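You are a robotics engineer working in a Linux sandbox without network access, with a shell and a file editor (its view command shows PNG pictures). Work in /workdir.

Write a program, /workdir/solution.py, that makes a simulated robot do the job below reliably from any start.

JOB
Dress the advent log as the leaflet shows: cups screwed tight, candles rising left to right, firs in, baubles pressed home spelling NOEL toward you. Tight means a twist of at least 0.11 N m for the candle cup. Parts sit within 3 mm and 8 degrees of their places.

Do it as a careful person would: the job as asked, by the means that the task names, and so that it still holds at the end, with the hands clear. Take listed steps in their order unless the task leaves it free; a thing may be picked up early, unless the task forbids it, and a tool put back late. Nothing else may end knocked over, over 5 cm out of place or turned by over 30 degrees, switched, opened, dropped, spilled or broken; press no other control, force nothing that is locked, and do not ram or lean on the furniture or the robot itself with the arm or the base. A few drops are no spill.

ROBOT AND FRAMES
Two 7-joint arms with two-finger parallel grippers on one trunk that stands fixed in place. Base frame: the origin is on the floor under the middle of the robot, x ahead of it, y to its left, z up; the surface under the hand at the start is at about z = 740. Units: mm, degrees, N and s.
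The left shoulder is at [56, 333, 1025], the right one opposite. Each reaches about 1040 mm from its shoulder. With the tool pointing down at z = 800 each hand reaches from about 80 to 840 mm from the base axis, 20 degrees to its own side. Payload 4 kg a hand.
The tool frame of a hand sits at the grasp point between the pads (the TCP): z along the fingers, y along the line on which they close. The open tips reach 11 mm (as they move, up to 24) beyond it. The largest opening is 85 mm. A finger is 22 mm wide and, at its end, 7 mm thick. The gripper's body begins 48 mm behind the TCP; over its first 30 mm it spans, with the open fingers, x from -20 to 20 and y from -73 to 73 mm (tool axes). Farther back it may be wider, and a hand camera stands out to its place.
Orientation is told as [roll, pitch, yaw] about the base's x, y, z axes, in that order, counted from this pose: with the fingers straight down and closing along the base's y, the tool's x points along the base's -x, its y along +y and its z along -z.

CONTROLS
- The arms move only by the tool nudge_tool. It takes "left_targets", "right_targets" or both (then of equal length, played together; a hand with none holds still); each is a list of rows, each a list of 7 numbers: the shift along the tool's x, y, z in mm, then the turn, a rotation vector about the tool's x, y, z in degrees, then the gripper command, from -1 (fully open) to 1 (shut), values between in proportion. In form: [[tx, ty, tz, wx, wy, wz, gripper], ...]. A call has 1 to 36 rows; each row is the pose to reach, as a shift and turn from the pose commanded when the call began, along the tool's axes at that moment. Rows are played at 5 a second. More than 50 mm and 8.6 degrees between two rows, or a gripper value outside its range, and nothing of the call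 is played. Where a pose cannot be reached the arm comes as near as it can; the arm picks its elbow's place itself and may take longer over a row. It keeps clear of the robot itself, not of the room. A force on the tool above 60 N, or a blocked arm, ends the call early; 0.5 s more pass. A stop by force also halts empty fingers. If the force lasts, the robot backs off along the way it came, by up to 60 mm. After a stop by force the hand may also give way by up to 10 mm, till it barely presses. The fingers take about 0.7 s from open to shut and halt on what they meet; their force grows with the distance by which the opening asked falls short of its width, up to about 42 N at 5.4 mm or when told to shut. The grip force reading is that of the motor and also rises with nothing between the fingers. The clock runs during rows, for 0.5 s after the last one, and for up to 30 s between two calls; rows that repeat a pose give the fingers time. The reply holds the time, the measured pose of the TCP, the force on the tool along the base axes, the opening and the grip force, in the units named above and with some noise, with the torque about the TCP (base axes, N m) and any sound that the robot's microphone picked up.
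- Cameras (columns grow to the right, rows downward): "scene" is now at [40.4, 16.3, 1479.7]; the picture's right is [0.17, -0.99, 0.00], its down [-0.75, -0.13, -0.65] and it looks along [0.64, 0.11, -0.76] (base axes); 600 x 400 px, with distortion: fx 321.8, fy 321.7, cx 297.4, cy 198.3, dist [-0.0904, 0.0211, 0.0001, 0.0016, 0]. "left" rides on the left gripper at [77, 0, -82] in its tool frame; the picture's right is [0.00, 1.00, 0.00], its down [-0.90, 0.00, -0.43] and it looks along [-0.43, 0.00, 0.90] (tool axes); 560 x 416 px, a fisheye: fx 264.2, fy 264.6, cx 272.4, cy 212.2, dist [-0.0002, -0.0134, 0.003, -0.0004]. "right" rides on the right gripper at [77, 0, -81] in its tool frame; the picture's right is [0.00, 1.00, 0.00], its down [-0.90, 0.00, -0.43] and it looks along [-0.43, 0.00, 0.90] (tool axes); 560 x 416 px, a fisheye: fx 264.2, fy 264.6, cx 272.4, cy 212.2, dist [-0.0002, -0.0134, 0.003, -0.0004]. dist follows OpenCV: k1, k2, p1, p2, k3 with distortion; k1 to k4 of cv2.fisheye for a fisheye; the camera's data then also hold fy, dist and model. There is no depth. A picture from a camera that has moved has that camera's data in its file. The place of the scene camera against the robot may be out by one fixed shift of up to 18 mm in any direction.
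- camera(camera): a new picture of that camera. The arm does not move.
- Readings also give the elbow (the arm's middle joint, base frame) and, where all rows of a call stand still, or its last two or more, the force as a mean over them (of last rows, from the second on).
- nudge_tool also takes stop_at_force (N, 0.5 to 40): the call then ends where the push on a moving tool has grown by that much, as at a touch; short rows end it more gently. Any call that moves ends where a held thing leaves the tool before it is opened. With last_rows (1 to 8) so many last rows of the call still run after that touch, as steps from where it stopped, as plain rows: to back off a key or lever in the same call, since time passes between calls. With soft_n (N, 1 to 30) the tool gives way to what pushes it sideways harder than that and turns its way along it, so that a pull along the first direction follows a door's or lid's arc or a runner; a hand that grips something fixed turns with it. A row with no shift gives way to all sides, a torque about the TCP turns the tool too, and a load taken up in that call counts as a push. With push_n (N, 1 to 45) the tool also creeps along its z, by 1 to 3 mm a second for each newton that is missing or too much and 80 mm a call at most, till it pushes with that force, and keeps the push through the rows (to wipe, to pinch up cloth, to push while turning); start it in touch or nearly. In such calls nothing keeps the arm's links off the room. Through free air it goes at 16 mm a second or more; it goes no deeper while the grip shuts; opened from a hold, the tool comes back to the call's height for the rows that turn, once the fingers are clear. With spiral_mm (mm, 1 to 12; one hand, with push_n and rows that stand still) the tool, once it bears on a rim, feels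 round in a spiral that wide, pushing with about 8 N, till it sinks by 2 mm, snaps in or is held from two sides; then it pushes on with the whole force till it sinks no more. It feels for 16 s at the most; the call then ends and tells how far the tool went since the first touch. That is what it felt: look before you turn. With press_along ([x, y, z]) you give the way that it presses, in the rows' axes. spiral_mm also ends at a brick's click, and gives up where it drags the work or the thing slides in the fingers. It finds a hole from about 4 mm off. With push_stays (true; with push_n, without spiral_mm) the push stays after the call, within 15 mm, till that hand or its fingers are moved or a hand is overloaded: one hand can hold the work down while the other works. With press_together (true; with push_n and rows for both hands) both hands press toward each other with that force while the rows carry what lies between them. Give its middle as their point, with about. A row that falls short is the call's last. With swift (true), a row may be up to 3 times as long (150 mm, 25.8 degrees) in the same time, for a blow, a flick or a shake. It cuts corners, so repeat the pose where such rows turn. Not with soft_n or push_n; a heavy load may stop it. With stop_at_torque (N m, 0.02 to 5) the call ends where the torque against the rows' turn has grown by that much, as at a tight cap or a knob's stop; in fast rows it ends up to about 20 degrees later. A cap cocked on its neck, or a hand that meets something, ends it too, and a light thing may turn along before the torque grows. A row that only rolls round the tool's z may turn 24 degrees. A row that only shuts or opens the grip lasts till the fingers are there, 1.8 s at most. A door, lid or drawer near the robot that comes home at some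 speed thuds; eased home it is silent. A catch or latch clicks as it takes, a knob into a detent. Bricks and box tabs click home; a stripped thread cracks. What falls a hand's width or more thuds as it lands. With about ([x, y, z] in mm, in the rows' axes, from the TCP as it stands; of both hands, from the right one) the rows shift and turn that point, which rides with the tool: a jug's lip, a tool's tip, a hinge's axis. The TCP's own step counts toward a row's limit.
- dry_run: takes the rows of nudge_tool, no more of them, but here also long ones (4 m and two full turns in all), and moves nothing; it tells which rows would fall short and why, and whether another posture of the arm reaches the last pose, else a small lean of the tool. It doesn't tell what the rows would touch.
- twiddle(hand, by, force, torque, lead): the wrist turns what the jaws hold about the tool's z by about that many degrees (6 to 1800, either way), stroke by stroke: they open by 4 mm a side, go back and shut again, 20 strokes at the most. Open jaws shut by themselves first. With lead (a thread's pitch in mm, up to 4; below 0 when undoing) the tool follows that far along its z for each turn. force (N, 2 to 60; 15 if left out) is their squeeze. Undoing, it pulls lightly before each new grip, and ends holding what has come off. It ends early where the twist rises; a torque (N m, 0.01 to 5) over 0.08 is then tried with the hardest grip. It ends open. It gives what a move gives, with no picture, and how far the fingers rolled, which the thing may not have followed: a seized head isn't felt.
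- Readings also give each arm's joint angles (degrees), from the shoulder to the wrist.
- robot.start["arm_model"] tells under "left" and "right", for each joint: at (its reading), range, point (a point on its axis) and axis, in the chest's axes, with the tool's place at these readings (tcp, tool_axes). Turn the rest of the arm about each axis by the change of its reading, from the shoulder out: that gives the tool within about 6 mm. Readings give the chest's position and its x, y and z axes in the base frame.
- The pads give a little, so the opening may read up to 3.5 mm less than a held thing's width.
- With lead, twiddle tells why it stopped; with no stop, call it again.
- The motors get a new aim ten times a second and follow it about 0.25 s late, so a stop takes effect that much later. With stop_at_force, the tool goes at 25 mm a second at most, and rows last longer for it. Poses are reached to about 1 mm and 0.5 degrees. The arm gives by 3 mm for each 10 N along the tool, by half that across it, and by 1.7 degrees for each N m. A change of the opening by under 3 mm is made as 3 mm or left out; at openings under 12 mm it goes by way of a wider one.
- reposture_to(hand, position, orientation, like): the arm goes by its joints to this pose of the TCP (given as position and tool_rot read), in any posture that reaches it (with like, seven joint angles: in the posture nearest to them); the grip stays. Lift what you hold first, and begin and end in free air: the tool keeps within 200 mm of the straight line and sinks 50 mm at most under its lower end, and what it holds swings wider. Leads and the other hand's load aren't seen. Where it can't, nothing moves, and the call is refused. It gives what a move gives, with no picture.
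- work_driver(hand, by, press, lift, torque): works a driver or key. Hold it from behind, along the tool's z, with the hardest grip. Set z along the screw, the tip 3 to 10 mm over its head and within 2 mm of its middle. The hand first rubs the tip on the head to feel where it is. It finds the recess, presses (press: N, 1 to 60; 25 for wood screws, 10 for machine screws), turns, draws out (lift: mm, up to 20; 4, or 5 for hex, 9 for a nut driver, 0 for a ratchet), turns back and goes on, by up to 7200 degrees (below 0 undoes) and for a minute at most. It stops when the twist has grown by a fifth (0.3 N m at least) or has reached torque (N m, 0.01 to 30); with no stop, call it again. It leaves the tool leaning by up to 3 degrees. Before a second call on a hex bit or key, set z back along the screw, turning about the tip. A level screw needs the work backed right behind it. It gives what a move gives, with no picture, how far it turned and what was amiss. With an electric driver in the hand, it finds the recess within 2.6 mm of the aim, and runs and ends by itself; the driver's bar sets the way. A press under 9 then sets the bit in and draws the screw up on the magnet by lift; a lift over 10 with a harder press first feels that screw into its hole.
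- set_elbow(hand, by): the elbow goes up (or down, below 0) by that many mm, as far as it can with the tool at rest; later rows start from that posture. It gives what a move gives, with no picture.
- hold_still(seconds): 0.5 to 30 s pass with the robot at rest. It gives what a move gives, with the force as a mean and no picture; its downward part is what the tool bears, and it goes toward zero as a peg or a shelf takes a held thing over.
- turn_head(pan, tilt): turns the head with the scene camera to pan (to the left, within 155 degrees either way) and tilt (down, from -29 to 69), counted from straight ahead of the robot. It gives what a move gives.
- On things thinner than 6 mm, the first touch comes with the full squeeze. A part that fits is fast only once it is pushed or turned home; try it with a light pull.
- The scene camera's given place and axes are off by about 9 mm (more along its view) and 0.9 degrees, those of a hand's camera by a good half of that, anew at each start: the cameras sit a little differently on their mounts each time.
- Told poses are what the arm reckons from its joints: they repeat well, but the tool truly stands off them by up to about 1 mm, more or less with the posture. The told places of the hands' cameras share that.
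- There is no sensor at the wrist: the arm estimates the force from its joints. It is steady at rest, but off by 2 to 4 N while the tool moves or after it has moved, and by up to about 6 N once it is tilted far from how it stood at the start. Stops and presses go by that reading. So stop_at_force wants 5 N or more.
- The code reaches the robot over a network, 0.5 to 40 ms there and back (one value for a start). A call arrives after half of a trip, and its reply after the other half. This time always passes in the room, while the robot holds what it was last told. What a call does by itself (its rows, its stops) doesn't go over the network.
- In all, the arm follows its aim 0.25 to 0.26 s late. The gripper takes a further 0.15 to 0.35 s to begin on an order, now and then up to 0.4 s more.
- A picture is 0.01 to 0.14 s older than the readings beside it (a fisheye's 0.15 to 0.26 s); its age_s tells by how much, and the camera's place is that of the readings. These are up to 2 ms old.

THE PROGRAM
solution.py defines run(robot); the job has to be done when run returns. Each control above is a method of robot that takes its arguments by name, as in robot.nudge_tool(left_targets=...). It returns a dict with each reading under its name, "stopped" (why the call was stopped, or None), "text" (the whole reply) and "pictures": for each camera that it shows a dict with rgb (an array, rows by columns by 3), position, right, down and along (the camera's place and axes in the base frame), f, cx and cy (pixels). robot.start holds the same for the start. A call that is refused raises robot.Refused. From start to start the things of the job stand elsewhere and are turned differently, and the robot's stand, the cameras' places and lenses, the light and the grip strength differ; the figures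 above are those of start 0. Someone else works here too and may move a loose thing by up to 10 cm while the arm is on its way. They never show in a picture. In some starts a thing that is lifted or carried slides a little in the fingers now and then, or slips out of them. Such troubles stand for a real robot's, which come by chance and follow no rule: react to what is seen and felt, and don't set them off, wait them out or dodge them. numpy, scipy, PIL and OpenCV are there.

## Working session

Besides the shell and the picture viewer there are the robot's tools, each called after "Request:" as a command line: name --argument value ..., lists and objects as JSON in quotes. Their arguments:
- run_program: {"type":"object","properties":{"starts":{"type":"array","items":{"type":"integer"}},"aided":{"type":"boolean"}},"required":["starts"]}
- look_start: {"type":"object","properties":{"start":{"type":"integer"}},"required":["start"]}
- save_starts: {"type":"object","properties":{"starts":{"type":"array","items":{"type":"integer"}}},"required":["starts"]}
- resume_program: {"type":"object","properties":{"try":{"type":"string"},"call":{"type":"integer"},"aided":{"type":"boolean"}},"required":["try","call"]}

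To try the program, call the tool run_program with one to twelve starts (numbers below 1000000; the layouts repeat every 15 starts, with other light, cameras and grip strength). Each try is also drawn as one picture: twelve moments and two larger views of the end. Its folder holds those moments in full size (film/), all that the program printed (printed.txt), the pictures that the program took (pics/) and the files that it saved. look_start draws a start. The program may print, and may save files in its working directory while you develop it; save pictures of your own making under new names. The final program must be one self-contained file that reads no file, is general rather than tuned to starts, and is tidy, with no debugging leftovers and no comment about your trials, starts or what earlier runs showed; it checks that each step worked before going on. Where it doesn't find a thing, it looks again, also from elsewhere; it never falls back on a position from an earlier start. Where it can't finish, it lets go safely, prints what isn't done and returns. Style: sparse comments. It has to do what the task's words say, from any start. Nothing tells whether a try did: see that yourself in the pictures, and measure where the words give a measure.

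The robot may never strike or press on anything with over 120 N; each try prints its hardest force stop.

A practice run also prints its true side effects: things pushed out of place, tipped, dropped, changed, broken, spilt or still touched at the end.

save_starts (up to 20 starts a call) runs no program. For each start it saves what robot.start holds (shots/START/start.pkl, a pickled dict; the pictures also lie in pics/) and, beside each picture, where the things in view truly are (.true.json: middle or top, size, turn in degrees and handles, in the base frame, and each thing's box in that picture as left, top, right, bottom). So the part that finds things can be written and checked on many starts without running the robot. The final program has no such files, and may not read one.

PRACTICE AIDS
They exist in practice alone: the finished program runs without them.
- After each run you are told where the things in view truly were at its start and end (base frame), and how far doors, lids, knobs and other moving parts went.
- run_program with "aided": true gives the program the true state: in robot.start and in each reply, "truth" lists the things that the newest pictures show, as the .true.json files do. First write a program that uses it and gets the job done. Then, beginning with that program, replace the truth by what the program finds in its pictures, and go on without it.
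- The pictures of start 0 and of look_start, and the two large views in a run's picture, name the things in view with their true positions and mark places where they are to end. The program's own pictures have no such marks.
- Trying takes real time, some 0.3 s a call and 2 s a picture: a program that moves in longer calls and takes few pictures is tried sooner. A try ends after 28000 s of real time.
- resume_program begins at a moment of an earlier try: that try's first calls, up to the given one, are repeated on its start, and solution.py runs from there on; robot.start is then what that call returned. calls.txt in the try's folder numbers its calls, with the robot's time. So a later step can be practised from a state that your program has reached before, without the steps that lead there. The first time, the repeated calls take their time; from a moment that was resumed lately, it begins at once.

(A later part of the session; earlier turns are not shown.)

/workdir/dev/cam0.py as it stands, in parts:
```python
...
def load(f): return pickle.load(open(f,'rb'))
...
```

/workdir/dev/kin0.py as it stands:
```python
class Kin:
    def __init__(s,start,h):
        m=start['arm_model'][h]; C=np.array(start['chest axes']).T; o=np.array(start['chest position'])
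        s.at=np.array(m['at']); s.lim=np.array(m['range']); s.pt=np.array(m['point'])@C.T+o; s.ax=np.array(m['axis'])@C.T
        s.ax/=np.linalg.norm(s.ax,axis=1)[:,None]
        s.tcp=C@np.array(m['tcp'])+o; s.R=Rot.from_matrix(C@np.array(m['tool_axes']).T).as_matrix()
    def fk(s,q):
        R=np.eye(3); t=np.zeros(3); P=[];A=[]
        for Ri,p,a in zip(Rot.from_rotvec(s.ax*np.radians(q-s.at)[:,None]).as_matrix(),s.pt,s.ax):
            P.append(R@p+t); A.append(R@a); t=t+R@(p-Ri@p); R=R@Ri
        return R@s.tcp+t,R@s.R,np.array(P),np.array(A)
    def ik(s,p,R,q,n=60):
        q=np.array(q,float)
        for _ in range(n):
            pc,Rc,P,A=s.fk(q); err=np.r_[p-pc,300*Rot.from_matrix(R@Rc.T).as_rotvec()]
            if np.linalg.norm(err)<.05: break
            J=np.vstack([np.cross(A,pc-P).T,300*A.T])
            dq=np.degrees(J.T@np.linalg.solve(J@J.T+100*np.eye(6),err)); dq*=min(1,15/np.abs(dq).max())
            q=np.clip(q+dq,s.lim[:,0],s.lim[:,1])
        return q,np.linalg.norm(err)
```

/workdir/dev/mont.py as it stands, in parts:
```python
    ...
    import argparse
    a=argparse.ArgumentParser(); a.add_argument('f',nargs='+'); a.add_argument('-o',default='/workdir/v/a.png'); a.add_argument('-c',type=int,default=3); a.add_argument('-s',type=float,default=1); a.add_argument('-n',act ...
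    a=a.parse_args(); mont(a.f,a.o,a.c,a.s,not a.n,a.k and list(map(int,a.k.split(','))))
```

Request:
run_program --starts '[16,19,20,28]' --aided true

```text
start 16: the program ran to its end; ended at 106 s after 57 calls; force stops 0; side effects: none; picture: runs/010_start16/film.png
truly, at the start (base frame, mm): birch log middle [716.0, -80.0, 768.0], turned -92.0 degrees; advent candle middle [710.0, -416.0, 775.0], turned -82.0 degrees; advent candle middle [764.0, -344.0, 783.0], turned -82.0 degrees; advent candle middle [701.0, -353.0, 790.0], turned -82.0 degrees; advent candle middle [773.0, -407.0, 798.0], turned -82.0 degrees; flat fir middle [765.0, 281.0, 794.0], turned -89.0 degrees; flat fir middle [767.0, 201.0, 794.0], turned -89.0 degrees; candle cup middle [493.0, -261.0, 754.0], turned 17.0 degrees; letter bauble middle [685.0, 204.0, 779.0], turned -89.0 degrees; candle cup middle [531.0, -410.0, 754.0], turned -36.0 degrees; letter bauble middle [399.0, 130.0, 757.0], turned -76.0 degrees; candle cup middle [581.0, -208.0, 754.0], turned 107.0 degrees; letter bauble middle [618.0, 319.0, 765.0], turned 132.0 degrees; candle cup middle [627.0, -311.0, 754.0], turned -89.0 degrees; letter bauble middle [513.0, 71.0, 757.0], turned -101.0 degrees; pick rack middle [684.0, 239.0, 750.0], turned -89.0 degrees
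truly, at the end (base frame, mm): birch log middle [716.0, -80.0, 768.0], turned -92.0 degrees; advent candle middle [710.0, -416.0, 775.0], turned -82.0 degrees; advent candle middle [764.0, -344.0, 783.0], turned -82.0 degrees; advent candle middle [701.0, -353.0, 790.0], turned -82.0 degrees; advent candle middle [773.0, -407.0, 798.0], turned -82.0 degrees; flat fir middle [765.0, 281.0, 794.0], turned -89.0 degrees; flat fir middle [767.0, 201.0, 794.0], turned -89.0 degrees; candle cup middle [493.0, -261.0, 754.0], turned 17.0 degrees; letter bauble middle [685.0, 204.0, 779.0], turned -89.0 degrees; candle cup middle [531.0, -410.0, 754.0], turned -36.0 degrees; letter bauble middle [399.0, 130.0, 757.0], turned -76.0 degrees; candle cup middle [581.0, -208.0, 754.0], turned 107.0 degrees; letter bauble middle [618.0, 319.0, 765.0], turned 132.0 degrees; candle cup middle [627.0, -311.0, 754.0], turned -89.0 degrees; letter bauble middle [513.0, 71.0, 757.0], turned -101.0 degrees; tree topper middle [555.0, 620.0, 781.0], turned -90.0 degrees
t 3.5 [-2.360e+01 -1.200e+00 -2.830e+01  1.078e+02  1.000e-01  6.330e+01
  1.754e+02] [ -70.5   24.4 -101.8  107.    30.5   71.4  141.2]
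t 106.3 real 98.690016746521

start 19: the program ran to its end; ended at 106 s after 57 calls; force stops 0; side effects: none; picture: runs/010_start19/film.png
truly, at the start (base frame, mm): birch log middle [697.0, -65.0, 768.0], turned -104.0 degrees; advent candle middle [750.0, -374.0, 775.0], turned -117.0 degrees; advent candle middle [837.0, -346.0, 783.0], turned -117.0 degrees; advent candle middle [780.0, -317.0, 790.0], turned -117.0 degrees; advent candle middle [807.0, -403.0, 798.0], turned -117.0 degrees; flat fir middle [747.0, 255.0, 794.0], turned -90.0 degrees; flat fir middle [747.0, 175.0, 794.0], turned -90.0 degrees; candle cup middle [539.0, -175.0, 754.0], turned 180.0 degrees; letter bauble middle [665.0, 180.0, 779.0], turned -90.0 degrees; candle cup middle [546.0, -433.0, 754.0], turned -32.0 degrees; letter bauble middle [489.0, 329.0, 757.0], turned 75.0 degrees; candle cup middle [613.0, -365.0, 754.0], turned -116.0 degrees; letter bauble middle [665.0, 250.0, 779.0], turned -90.0 degrees; candle cup middle [605.0, -308.0, 754.0], turned -107.0 degrees; letter bauble middle [379.0, 156.0, 757.0], turned 100.0 degrees; pick rack middle [665.0, 215.0, 750.0], turned -90.0 degrees
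truly, at the end (base frame, mm): birch log middle [697.0, -65.0, 768.0], turned -104.0 degrees; advent candle middle [750.0, -374.0, 775.0], turned -117.0 degrees; advent candle middle [837.0, -346.0, 783.0], turned -117.0 degrees; advent candle middle [780.0, -317.0, 790.0], turned -117.0 degrees; advent candle middle [807.0, -403.0, 798.0], turned -117.0 degrees; flat fir middle [747.0, 255.0, 794.0], turned -90.0 degrees; flat fir middle [747.0, 175.0, 794.0], turned -90.0 degrees; candle cup middle [539.0, -175.0, 754.0], turned 180.0 degrees; letter bauble middle [665.0, 180.0, 779.0], turned -90.0 degrees; candle cup middle [546.0, -433.0, 754.0], turned -32.0 degrees; letter bauble middle [489.0, 329.0, 757.0], turned 75.0 degrees; candle cup middle [613.0, -365.0, 754.0], turned -116.0 degrees; letter bauble middle [665.0, 250.0, 779.0], turned -90.0 degrees; candle cup middle [605.0, -308.0, 754.0], turned -107.0 degrees; letter bauble middle [379.0, 156.0, 757.0], turned 100.0 degrees; tree topper middle [555.0, 620.0, 781.0], turned -90.0 degrees
t 13.7 [ -9.2  -1.6 -14.5 108.2   0.6  63.3 174.5] [ -64.2   34.4 -108.2  107.2   40.5   79.1  128.6]
t 105.5 real 93.86137366294861

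start 20: the program ran to its end; ended at 136 s after 63 calls; force stops 0; side effects: none; picture: runs/010_start20/film.png
truly, at the start (base frame, mm): birch log middle [702.0, -83.0, 768.0], turned 104.0 degrees; advent candle middle [707.0, -401.0, 775.0], turned -80.0 degrees; advent candle middle [759.0, -327.0, 783.0], turned -80.0 degrees; advent candle middle [696.0, -338.0, 790.0], turned -80.0 degrees; advent candle middle [770.0, -390.0, 798.0], turned -80.0 degrees; flat fir middle [752.0, 251.0, 794.0], turned -91.0 degrees; flat fir middle [751.0, 171.0, 794.0], turned -91.0 degrees; candle cup middle [551.0, -186.0, 754.0], turned 163.0 degrees; letter bauble middle [669.0, 177.0, 779.0], turned -91.0 degrees; candle cup middle [422.0, -327.0, 754.0], turned 60.0 degrees; letter bauble middle [472.0, 312.0, 757.0], turned 94.0 degrees; candle cup middle [545.0, -293.0, 754.0], turned -106.0 degrees; letter bauble middle [626.0, 303.0, 763.0], turned 125.0 degrees; candle cup middle [606.0, -353.0, 754.0], turned -103.0 degrees; letter bauble middle [485.0, 131.0, 757.0], turned 108.0 degrees; pick rack middle [669.0, 212.0, 750.0], turned -91.0 degrees
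truly, at the end (base frame, mm): birch log middle [702.0, -83.0, 768.0], turned 104.0 degrees; advent candle middle [707.0, -401.0, 775.0], turned -80.0 degrees; advent candle middle [759.0, -327.0, 783.0], turned -80.0 degrees; advent candle middle [696.0, -338.0, 790.0], turned -80.0 degrees; advent candle middle [770.0, -390.0, 798.0], turned -80.0 degrees; flat fir middle [752.0, 251.0, 794.0], turned -91.0 degrees; flat fir middle [751.0, 171.0, 794.0], turned -91.0 degrees; candle cup middle [551.0, -186.0, 754.0], turned 163.0 degrees; letter bauble middle [669.0, 177.0, 779.0], turned -91.0 degrees; candle cup middle [422.0, -327.0, 754.0], turned 60.0 degrees; letter bauble middle [472.0, 312.0, 757.0], turned 94.0 degrees; candle cup middle [545.0, -293.0, 754.0], turned -106.0 degrees; letter bauble middle [626.0, 303.0, 763.0], turned 125.0 degrees; candle cup middle [606.0, -353.0, 754.0], turned -103.0 degrees; letter bauble middle [485.0, 131.0, 757.0], turned 108.0 degrees; tree topper middle [555.0, 620.0, 781.0], turned -90.0 degrees
t 14.1 [-28.4  -1.1 -33.2 107.5   0.4  63.5 175.2] [-23.5  -1.3 -28.3 107.9   0.3  63.2 174.9]
t 135.6 real 123.6682391166687

start 28: the program ran to its end; ended at 113 s after 59 calls; force stops 0; side effects: none; picture: runs/010_start28/film.png
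truly, at the start (base frame, mm): birch log middle [671.0, 16.0, 768.0], turned -90.0 degrees; advent candle middle [725.0, -298.0, 775.0], turned -93.0 degrees; advent candle middle [793.0, -238.0, 783.0], turned -93.0 degrees; advent candle middle [729.0, -234.0, 790.0], turned -93.0 degrees; advent candle middle [789.0, -302.0, 798.0], turned -93.0 degrees; flat fir middle [750.0, 328.0, 794.0], turned -94.0 degrees; flat fir middle [744.0, 248.0, 794.0], turned -94.0 degrees; candle cup middle [474.0, -128.0, 754.0], turned 84.0 degrees; letter bauble middle [662.0, 259.0, 779.0], turned -94.0 degrees; candle cup middle [657.0, -342.0, 754.0], turned -90.0 degrees; letter bauble middle [571.0, 388.0, 765.0], turned 72.0 degrees; candle cup middle [621.0, -227.0, 754.0], turned 34.0 degrees; letter bauble middle [670.0, 419.0, 757.0], turned -24.0 degrees; candle cup middle [551.0, -315.0, 754.0], turned -173.0 degrees; letter bauble middle [554.0, 218.0, 765.0], turned -117.0 degrees; pick rack middle [665.0, 294.0, 750.0], turned -94.0 degrees
truly, at the end (base frame, mm): birch log middle [671.0, 16.0, 768.0], turned -90.0 degrees; advent candle middle [725.0, -298.0, 775.0], turned -93.0 degrees; advent candle middle [793.0, -238.0, 783.0], turned -93.0 degrees; advent candle middle [729.0, -234.0, 790.0], turned -93.0 degrees; advent candle middle [789.0, -302.0, 798.0], turned -93.0 degrees; flat fir middle [750.0, 328.0, 794.0], turned -94.0 degrees; flat fir middle [744.0, 248.0, 794.0], turned -94.0 degrees; candle cup middle [474.0, -128.0, 754.0], turned 84.0 degrees; letter bauble middle [662.0, 259.0, 779.0], turned -94.0 degrees; candle cup middle [657.0, -342.0, 754.0], turned -90.0 degrees; letter bauble middle [571.0, 388.0, 765.0], turned 72.0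 degrees; candle cup middle [621.0, -227.0, 754.0], turned 34.0 degrees; letter bauble middle [670.0, 419.0, 757.0], turned -24.0 degrees; candle cup middle [551.0, -315.0, 754.0], turned -173.0 degrees; letter bauble middle [554.0, 218.0, 765.0], turned -117.0 degrees; tree topper middle [555.0, 720.0, 781.0], turned -90.0 degrees
t 13.4 [-37.9  -1.  -42.3 107.5   0.2  63.2 175.4] [-32.1  -1.1 -36.9 107.7   0.4  63.3 174.9]
t 113.2 real 102.01196885108948
```

```bash
cd /workdir/dev && cat > dv.py <<'E'
import pickle,cv2,numpy as np
def D(n,run='010'): return pickle.load(open(f'/workdir/runs/{run}_start{n}/data.pkl','rb'))
def sheet(ims,out='/workdir/v/a.png',cols=4,scale=1,names=None):
    L=[]
    for i,im in enumerate(ims):
        im=np.clip(im,0,255).astype(np.uint8)
        if im.ndim==2: im=np.dstack([im]*3)
        im=cv2.resize(np.ascontiguousarray(im[...,::-1]),None,fx=scale,fy=scale,interpolation=cv2.INTER_AREA if scale<1 else cv2.INTER_CUBIC)
        if names: cv2.putText(im,str(names[i]),(3,14),0,0.5,(0,255,255),1)
        L.append(im)
    H=max(i.shape[0] for i in L);W=max(i.shape[1] for i in L)
    L=[cv2.copyMakeBorder(i,0,H-i.shape[0],0,W-i.shape[1],0) for i in L]
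    while len(L)%cols: L.append(np.zeros_like(L[0]))
    cv2.imwrite(out,np.vstack([np.hstack(L[j:j+cols]) for j in range(0,len(L),cols)]))
E
python3 - <<'E'
from dv import *
d=D(20); ks=[k for k in d if k not in('T',)]
sheet([d[k]['rgb'][::-1,::-1] if k!='scene' else d[k]['rgb'] for k in ks],cols=6,scale=0.55,names=ks)
E
```

```text
(no output)
```

View /workdir/v/a.png

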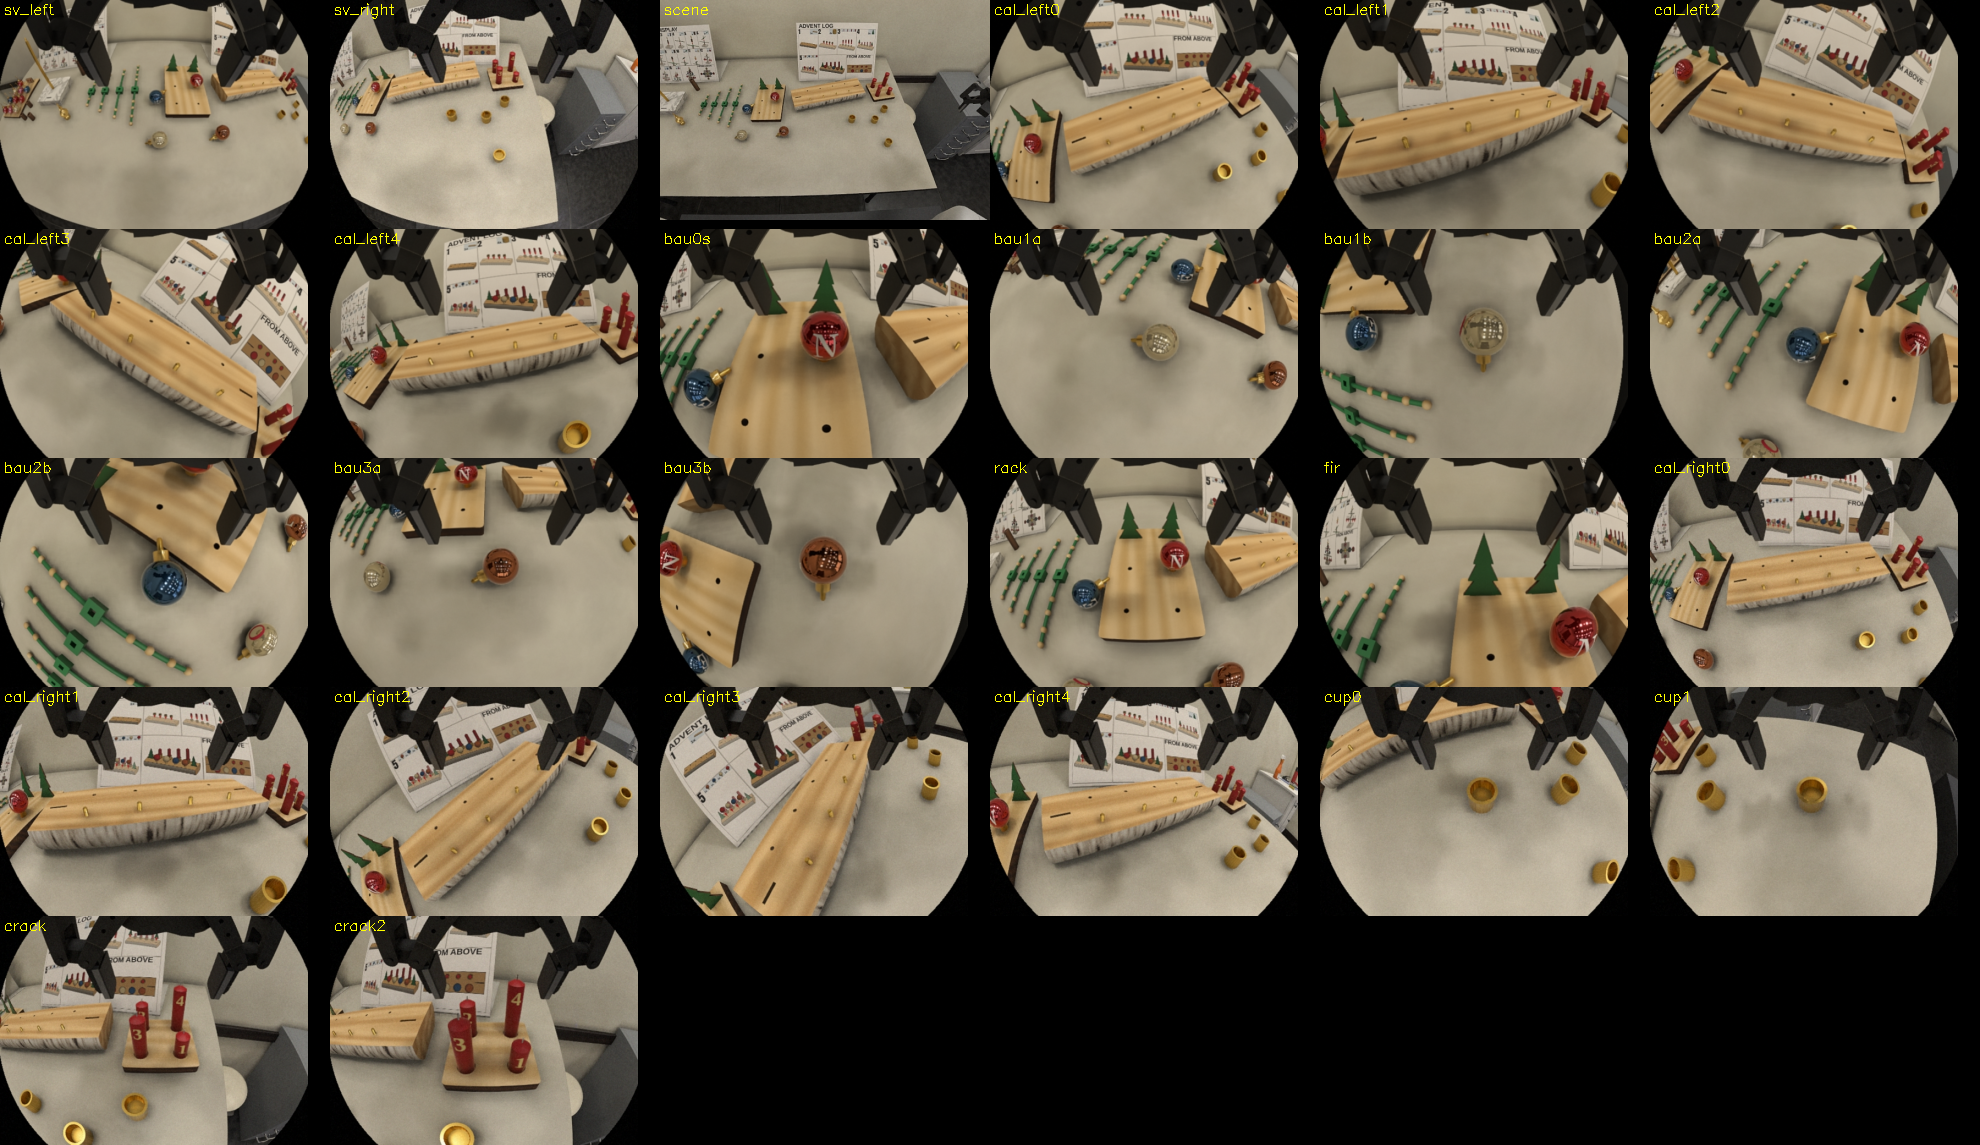

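```bash
cd /workdir; ls; ls dev runs; cat dev/p1_geo.py; cat dev/p2_arm.py
```

```text
dev
pics
runs
shots
solution.py
start0
v
dev:
base0.py
cam0.py
d1.py
dv.py
e1.py
e2.py
e3.py
e4.py
e5.py
e6.py
kin0.py
mock.py
mont.py
p1_geo.py
p2_arm.py

runs:
002_start2
003_start0
004_start2
005_start2
006_start10
006_start2
007_start0
008_start0
009_start16
009_start19
009_start20
009_start28
010_start16
010_start19
010_start20
010_start28
"""Dresses the advent log: cups, candles, firs and baubles, in the order of the leaflet.

Units are mm, degrees and N. Poses are a point and a rotation matrix in the base frame.
"""
import heapq
import itertools

import cv2
import numpy as np
from scipy import ndimage
from scipy.optimize import least_squares
from scipy.spatial.transform import Rotation

UP = np.array([0.0, 0.0, 1.0])
DOWNWARD = np.diag([-1.0, 1.0, -1.0])


class Trouble(Exception):
    """A step did not work out."""


# ---------------------------------------------------------------- geometry

def vec(*values):
    return np.array(values, float)


def norm(v):
    return np.linalg.norm(v, axis=-1)


def unit(v):
    v = np.asarray(v, float)
    return v / np.maximum(norm(v), 1e-9)[..., None]


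def wrap(angle):
    return (angle + 180.0) % 360.0 - 180.0


def heading(angle):
    a = np.radians(angle)
    return np.stack([np.cos(a), np.sin(a), np.zeros_like(a)], -1)


def azimuth(v):
    return np.degrees(np.arctan2(v[..., 1], v[..., 0]))


def angle_between(a, b):
    return np.degrees(np.arccos(np.clip(np.sum(unit(a) * unit(b), -1), -1, 1)))


def signed_angle(a, b, axis):
    return np.degrees(np.arctan2(np.cross(a, b) @ axis, a @ b - (a @ axis) * (b @ axis)))


def turn(rotvec):
    return Rotation.from_rotvec(rotvec, degrees=True).as_matrix()


def rotvec_of(R):
    return Rotation.from_matrix(R).as_rotvec(degrees=True)


def turn_onto(a, b):
    """The shortest turn that takes direction a to direction b."""
    return turn(unit(np.cross(a, b)) * angle_between(a, b))


def tool(yaw, lean=0.0, roll=0.0):
    """Fingers down; a positive lean brings the wrist over to the camera's side."""
    return turn([0, 0, yaw]) @ turn([0, -lean, 0]) @ turn([roll, 0, 0]) @ DOWNWARD


def yaw_of(R):
    return wrap(azimuth(R[:, 1]) - 90.0)


def at_height(p, z):
    return vec(p[0], p[1], z)


def across(axis):
    """Two unit vectors square to an axis."""
    a = unit(np.cross(axis, UP if abs(axis[2]) < 0.9 else vec(1, 0, 0)))
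    return a, np.cross(axis, a)


# ---------------------------------------------------------------- arms

MAX_GAP = 85.0
UPPER_ARM, FOREARM, WRIST = 420.8, 314.3, 309.5
STRETCH = 722.0


def tip_reach(gap):
    """How far the fingertips stand beyond the TCP."""
    return float(np.interp(gap, [0, 22, 30, 45, 60, 71, 85], [24, 24, 23.5, 21.7, 18.8, 15.8, 11]))


class Arm:
    def __init__(self, link, name):
        self.link, self.name = link, name
        self.side = 1.0 if name == 'left' else -1.0
        joints = np.array(link.state['arm_model'][name]['point']) @ np.array(link.state['chest axes'])
        self.shoulder = at_height(joints[0], joints[1][2]) + link.state['chest position']
        self.aim = self.pose()
        self.opening = MAX_GAP

    def read(self, key):
        return np.array(self.link.state[f'{self.name}_{key}'], float)

    def pose(self):
        R = Rotation.from_euler('xyz', self.read('tool_rot'), degrees=True).as_matrix() @ DOWNWARD
        return self.read('position'), R

    @property
    def gap(self):
        return float(self.read('finger_gap'))

    def stretch(self, p, R):
        return norm(p - WRIST * R[:, 2] - self.shoulder)

    def posture(self, p, R):
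        """Elbow-up joint angles for a pose, well within their limits; None if there are none."""
        span = p - WRIST * R[:, 2] - self.shoulder
        length, along = norm(span), unit(span)
        if not 270 < length < STRETCH + 9:
            return None
        ahead = (UPPER_ARM ** 2 - FOREARM ** 2 + length ** 2) / (2 * length)
        left = unit(np.cross(UP, along))
        for swivel in np.radians([35, 55, 15, -5, -25]):
            out = np.cos(swivel) * np.cross(along, left) + np.sin(swivel) * self.side * left
            upper = unit(ahead * along + np.sqrt(UPPER_ARM ** 2 - ahead ** 2) * out)
            fore = unit(span - UPPER_ARM * upper)
            hinges = np.cross(UP, upper), np.cross(upper, fore), np.cross(fore, R[:, 2])
            q = vec(-self.side * azimuth(upper), angle_between(UP, upper),
                    self.side * signed_angle(hinges[0], hinges[1], upper), angle_between(upper, fore),
                    self.side * signed_angle(hinges[1], hinges[2], fore), angle_between(fore, R[:, 2]),
                    self.side * signed_angle(hinges[2], -R[:, 1], R[:, 2]))
            if abs(q[4]) < 125 and 10 < q[5] < 113 and abs(q[6]) < 170:
                return q
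        return None

    def reaches(self, p, R):
        return self.posture(p, R) is not None

    def rows(self, poses, step, spin_step):
        """Rows of shift and turn that run through the poses."""
        p0, R0 = self.aim
        grip = float(np.clip(1 - 2 * self.opening / MAX_GAP, -1, 1))
        rows, (a, A) = [], self.aim
        for b, B in poses:
            w = rotvec_of(A.T @ B)
            count = int(max(1, np.ceil(norm(b - a) / step), np.ceil(norm(w) / spin_step)))
            for share in np.arange(1, count + 1) / count:
                rows.append((a + share * (b - a), A @ turn(share * w)))
            a, A = b, B
        return rows, grip

    def play(self, poses, step=45.0, spin_step=8.2, rest=1, **options):
        """Runs through the poses; True if nothing stopped the arm."""
        rows, grip = self.rows(poses, step, spin_step)
        rows += [rows[-1]] * rest
        while rows:
            p0, R0 = self.aim
            count = next((i for i, (_, R) in enumerate(rows[:36]) if norm(rotvec_of(R0.T @ R)) > 170), 36)
            part, rows = rows[:count], rows[count:]
            targets = [[*map(float, R0.T @ (p - p0)), *map(float, rotvec_of(R0.T @ R)), grip] for p, R in part]
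            reply = self.link.call('nudge_tool', **{f'{self.name}_targets': targets}, **options)
            if reply['stopped'] or 'push_n' in options:
                self.aim = self.pose()
                return not reply['stopped']
            self.aim = part[-1]
        (p, R), (here, facing) = self.aim, self.pose()
        share = 1.0 if self.off(p, R) > 4 else 0.25
        self.aim = p + share * (here - p), R @ turn(share * rotvec_of(R.T @ facing))
        return True

    def off(self, p, R):
        here, facing = self.pose()
        return max(norm(here - p), 2 * norm(rotvec_of(facing.T @ R)))

    def move(self, p, R=None, **options):
        return self.play([(np.array(p, float), self.aim[1] if R is None else R)], **options)

    def shift(self, by, **options):
        return self.move(self.aim[0] + by, **options)

    def settle(self, p, R, within=1.2):
        """Takes out what is left of the distance to a pose."""
        for _ in range(2):
            here, facing = self.pose()
            if self.off(p, R) < within:
                break
            self.move(self.aim[0] + p - here, R @ facing.T @ self.aim[1])

    def open_to(self, gap):
        self.opening = gap
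        self.play([self.aim], rest=1 + int(abs(self.gap - gap) > 25))

    def travel(self, p, R, height, rest=2):
        """Goes up to the height, across, and down to the pose, turning the wrist the way that it can."""
        q = self.posture(p, R)
        if q is None:
            raise Trouble(f'the {self.name} arm cannot reach {np.round(p)}')
        a, A = self.aim
        now = self.read('joint angles')
        spin = wrap(yaw_of(R) - yaw_of(A))
        swing = wrap(azimuth(p - self.shoulder) - azimuth(a - self.shoulder))
        spin += 360 * round((swing - spin - self.side * (q[6] - now[6])) / 360)
        tilt = rotvec_of(A.T @ turn([0, 0, -spin]) @ R)
        start, end = at_height(a, max(a[2], height)), at_height(p, max(p[2], height))
        count = int(max(1, np.ceil(norm(end - start) / 44), np.ceil((abs(spin) + norm(tilt)) / 8)))
        poses = []
        for share in np.arange(count + 1) / count:
            facing = turn([0, 0, share * spin]) @ A @ turn(share * tilt)
            poses.append((self.within_reach(start + share * (end - start), facing), facing))
        if not self.play(poses[int(norm(start - a) < 1):] + [(p, R)], rest=rest):
            raise Trouble(f'the {self.name} arm was stopped: {self.link.state["stopped"]}')
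        if self.off(p, R) > 6:
            self.reposture(self.within_reach(at_height(p, max(p[2], height + 70)), R), R)
            self.move(p, R, rest=rest)
        self.settle(p, R, 2.5)
        if self.off(p, R) > 6:
            raise Trouble(f'the {self.name} arm fell short of {np.round(p)}')

    def within_reach(self, p, R):
        inward = unit(at_height(self.shoulder - p, 0))
        while self.stretch(p, R) > STRETCH + 6 and norm((self.shoulder - p)[:2]) > 300:
            p = p + 3 * inward
        return p

    def reposture(self, p, R):
        here, facing = self.aim
        if here[2] < p[2] - 20:
            self.move(self.within_reach(at_height(here, p[2]), facing))
        q = self.posture(p, R)
        angles = Rotation.from_matrix(R @ DOWNWARD).as_euler('xyz', degrees=True)
        options = {} if q is None else {'like': q.tolist()}
        self.link.call('reposture_to', hand=self.name, position=p.tolist(), orientation=angles.tolist(), **options)
        self.aim = self.pose()


class Link:
    """The robot and its newest readings."""

    def __init__(self, robot):
        self.robot, self.state = robot, dict(robot.start)

    def call(self, control, **arguments):
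        try:
            reply = getattr(self.robot, control)(**arguments)
        except self.robot.Refused as refusal:
            raise Trouble(f'{control} was refused: {refusal}')
        self.state.update(reply)
        return reply
```

```bash
cd /workdir/dev; cat d1.py; cat cam0.py; cat dv.py; cat mock.py; cat mont.py
```

```text
import pickle, time
def run(robot):
    link=Link(robot); L,Rr=Arm(link,'left'),Arm(link,'right'); out={}; T={}
    for t in robot.start['truth']: T[(t['name'],tuple(t['centre']))]=t
    def pic(a,name):
        r=link.call('camera',camera=a if a=='scene' else a.name)
        P=dict(r['pictures'][a if a=='scene' else a.name]); P['truth']=r['truth']
        if a!='scene': P['tcp']=a.pose(); P['gap']=a.gap; P['hand']=a.name; P['q']=a.read('joint angles')
        for t in r['truth']: T.setdefault((t['name'],tuple(t['centre'])),t)
        out[name]=P
    def th(n): return [t for k,t in T.items() if k[0]==n]
    def view(a,target,dist,R,name,h=930):
        p=np.array(target,float)-R@vec(-.43,0,.903)*dist-R@vec(77,0,-82)
        try:
            a.travel(p,R,h); pic(a,name)
        except Trouble as e: print(name,e)
    t0=time.time()
    for a in (L,Rr):
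        a.travel(vec(400,a.side*300,1050),tool(0,10),1000); pic(a,'sv_'+a.name)
    print('t',link.state['time'],L.read('joint angles'),Rr.read('joint angles'))
    for a in (L,Rr): a.travel(vec(330,a.side*480,1050),tool(a.side*60,0),1000)
    pic('scene','scene')
    C=at_height(th('birch log')[0]['centre'],785)
    for a in (L,Rr):
        az=azimuth(C-a.shoulder)
        for i,(dy,lean,dist,roll) in enumerate(((20,15,300,0),(20,38,200,0),(55,15,230,-15),(80,20,210,-20),(35,33,250,12))):
            view(a,C,dist,tool(az+a.side*dy,lean,a.side*roll),f'cal_{a.name}{i}')
        if a is L:
            for i,t in enumerate(th('letter bauble')):
                c=vec(*t['centre'])
                if t['tilt']>10:
                    view(a,c,190,tool(azimuth(c-a.shoulder)+25,0 if c[0]<650 else 10),f'bau{i}a',880)
                    view(a,c,150,tool(t['yaw']-180,-20),f'bau{i}b',880)
                else: view(a,c,150,tool(t['yaw']+90,20),f'bau{i}s',880)
            f=th('flat fir'); c=np.mean([t['centre'] for t in f],0)
            view(a,c-vec(90,0,30),240,tool(f[0]['yaw']+90,15),'rack',900)
            view(a,f[0]['centre'],170,tool(f[0]['yaw']+90,30),'fir',900)
        else:
            for i,t in enumerate(th('candle cup')[:2]):
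                c=vec(*t['centre']); view(a,c,150,tool(azimuth(c-a.shoulder)-25-50*i,0),f'cup{i}',880)
            f=th('advent candle'); c=np.mean([t['centre'] for t in f],0)
            view(a,c,230,tool(f[0]['yaw']+90,25),'crack',900)
            view(a,c+[0,0,10],170,tool(f[0]['yaw']+90,25),'crack2',900)
        a.travel(vec(330,a.side*480,1050),tool(a.side*60,0),1000)
    out['T']=list(T.values())
    pickle.dump(out,open('data.pkl','wb'))
    print('t',link.state['time'],'real',time.time()-t0)
import numpy as np, cv2, pickle
def load(f): return pickle.load(open(f,'rb'))
def axes(P): return np.array([P['right'],P['down'],P['along']],float)
def proj(P,X):
    X=np.asarray(X,float); c=(X-P['position'])@axes(P).T; d=P['dist']
    if P['model']=='fisheye':
        r=np.hypot(c[...,0],c[...,1])+1e-9; t=np.arctan2(r,c[...,2]); t2=t*t
        s=t*(1+t2*(d[0]+t2*(d[1]+t2*(d[2]+t2*d[3]))))/r; x,y=c[...,0]*s,c[...,1]*s
    else:
        a,b=c[...,0]/c[...,2],c[...,1]/c[...,2]; r2=a*a+b*b; k=1+r2*(d[0]+r2*(d[1]+r2*d[4]))
        x=a*k+2*d[2]*a*b+d[3]*(r2+2*a*a); y=b*k+d[2]*(r2+2*b*b)+2*d[3]*a*b
    return np.stack([x*P['f']+P['cx'],y*P['fy']+P['cy']],-1)
def ray(P,uv):
    uv=np.asarray(uv,float); x=(uv[...,0]-P['cx'])/P['f']; y=(uv[...,1]-P['cy'])/P['fy']; d=P['dist']
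    if P['model']=='fisheye':
        r=np.hypot(x,y)+1e-9; t=r.copy()
        for _ in range(8):
            t2=t*t; t=r/(1+t2*(d[0]+t2*(d[1]+t2*(d[2]+t2*d[3]))))
        c=np.stack([x/r*np.sin(t),y/r*np.sin(t),np.cos(t)],-1)
    else:
        a,b=x.copy(),y.copy()
        for _ in range(10):
            r2=a*a+b*b; k=1+r2*(d[0]+r2*(d[1]+r2*d[4]))
            a,b=(x-2*d[2]*a*b-d[3]*(r2+2*a*a))/k,(y-d[2]*(r2+2*b*b)-2*d[3]*a*b)/k
        c=np.stack([a,b,np.ones_like(a)],-1); c/=np.linalg.norm(c,axis=-1,keepdims=True)
    return c@axes(P)
def onz(P,uv,z):
    r=ray(P,uv); return P['position']+r*((z-P['position'][2])/r[...,2])[...,None]
def ortho(P,o,ex,ey,w,h,res):
    u,v=np.meshgrid(np.arange(-w/2,w/2+1e-6,res),np.arange(-h/2,h/2+1e-6,res))
    uv=proj(P,np.asarray(o)+u[...,None]*np.asarray(ex)+v[...,None]*np.asarray(ey)).astype(np.float32)
    return cv2.remap(P['rgb'],uv[...,0],uv[...,1],cv2.INTER_CUBIC)
import pickle,cv2,numpy as np
def D(n,run='010'): return pickle.load(open(f'/workdir/runs/{run}_start{n}/data.pkl','rb'))
def sheet(ims,out='/workdir/v/a.png',cols=4,scale=1,names=None):
    L=[]
    for i,im in enumerate(ims):
        im=np.clip(im,0,255).astype(np.uint8)
        if im.ndim==2: im=np.dstack([im]*3)
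        im=cv2.resize(np.ascontiguousarray(im[...,::-1]),None,fx=scale,fy=scale,interpolation=cv2.INTER_AREA if scale<1 else cv2.INTER_CUBIC)
        if names: cv2.putText(im,str(names[i]),(3,14),0,0.5,(0,255,255),1)
        L.append(im)
    H=max(i.shape[0] for i in L);W=max(i.shape[1] for i in L)
    L=[cv2.copyMakeBorder(i,0,H-i.shape[0],0,W-i.shape[1],0) for i in L]
    while len(L)%cols: L.append(np.zeros_like(L[0]))
    cv2.imwrite(out,np.vstack([np.hstack(L[j:j+cols]) for j in range(0,len(L),cols)]))
import pickle, json, sys, numpy as np, runpy
from scipy.spatial.transform import Rotation as Rot
exec(open('/workdir/dev/base0.py').read().split('class X')[0]); exec(open('/workdir/dev/kin0.py').read())
class Mock:
    class Refused(Exception): pass
    def __init__(s,n):
        s.start=pickle.load(open(f'/workdir/shots/{n}/start.pkl','rb'))
        T={}
        for c in ('scene','left','right'):
            for t in json.load(open(f'/workdir/shots/{n}/pics/000_{c}.true.json'))['things']: T[(t['name'],tuple(t['centre']))]=t
        s.start['truth']=list(T.values()); s.st=dict(s.start); s.t=0; s.short=0; s.rep=0
        s.K={h:Kin(s.start,h) for h in('left','right')}; s.q={h:s.K[h].at.copy() for h in s.K}; s.cmd={h:s.K[h].fk(s.q[h])[:2] for h in s.K}
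    def out(s):
        for h in s.K:
            p,R,_,_=s.K[h].fk(s.q[h]); s.st[h+'_position']=p.tolist(); s.st[h+'_tool_rot']=Rot.from_matrix(R@R0).as_euler('xyz',degrees=True).tolist(); s.st[h+'_joint angles']=s.q[h].round(1).tolist()
        s.st['time']=s.t; return dict(s.st)
    def nudge_tool(s,**k):
        for h in s.K:
            if h+'_targets' in k:
                rows=np.array(k[h+'_targets']); assert len(rows)<=36; p0,Ra=s.cmd[h]; prev=np.zeros(7)
                for r in rows:
                    assert np.linalg.norm(r[:3]-prev[:3])<=50 and np.linalg.norm(torv(rv(prev[3:6]).T@rv(r[3:6])))<=8.6; prev=r
                    p,R=p0+Ra@r[:3],Ra@rv(r[3:6]); s.q[h],e=s.K[h].ik(p,R,s.q[h],40)
                s.cmd[h]=(p,R); s.t+=.2*len(rows)+.5; s.st[h+'_finger_gap']=(1-r[6])*42.5
                if e>3: s.short+=1; print('  mock short',h,p.round(),round(e),s.q[h].round())
        return s.out()
    def reposture_to(s,hand,position,orientation,like=None):
        s.rep+=1; s.q[hand],e=s.K[hand].ik(np.array(position),ori(*orientation),like); s.cmd[hand]=(np.array(position),ori(*orientation)); print('  mock reposture',np.round(like),s.q[hand].round()); return s.out()
    def camera(s,camera): return s.out()
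if __name__=='__main__':
    import os; os.chdir('/tmp'); run=runpy.run_path('/workdir/solution.py')['run']
    for n in map(int,sys.argv[1:]): print('==',n); run(Mock(n))
import sys,cv2,numpy as np
def mont(files,out,cols=3,scale=1.0,rot=True,crop=None):
    ims=[]
    for f in files:
        im=cv2.imread(f)
        if crop: im=im[crop[1]:crop[3],crop[0]:crop[2]]
        if rot: im=cv2.rotate(im,cv2.ROTATE_180)
        im=cv2.resize(im,None,fx=scale,fy=scale,interpolation=cv2.INTER_CUBIC)
        cv2.putText(im,f.split('/')[-1][:-4],(4,16),0,0.55,(0,255,255),1)
        ims.append(im)
    H=max(i.shape[0] for i in ims);W=max(i.shape[1] for i in ims)
    ims=[cv2.copyMakeBorder(i,0,H-i.shape[0],0,W-i.shape[1],0) for i in ims]
    while len(ims)%cols: ims.append(np.zeros_like(ims[0]))
    cv2.imwrite(out,np.vstack([np.hstack(ims[j:j+cols]) for j in range(0,len(ims),cols)]))
if __name__=='__main__':
    import argparse
    a=argparse.ArgumentParser(); a.add_argument('f',nargs='+'); a.add_argument('-o',default='/workdir/v/a.png'); a.add_argument('-c',type=int,default=3); a.add_argument('-s',type=float,default=1); a.add_argument('-n',action='store_true'); a.add_argument('-k',default=None)
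    a=a.parse_args(); mont(a.f,a.o,a.c,a.s,not a.n,a.k and list(map(int,a.k.split(','))))
```

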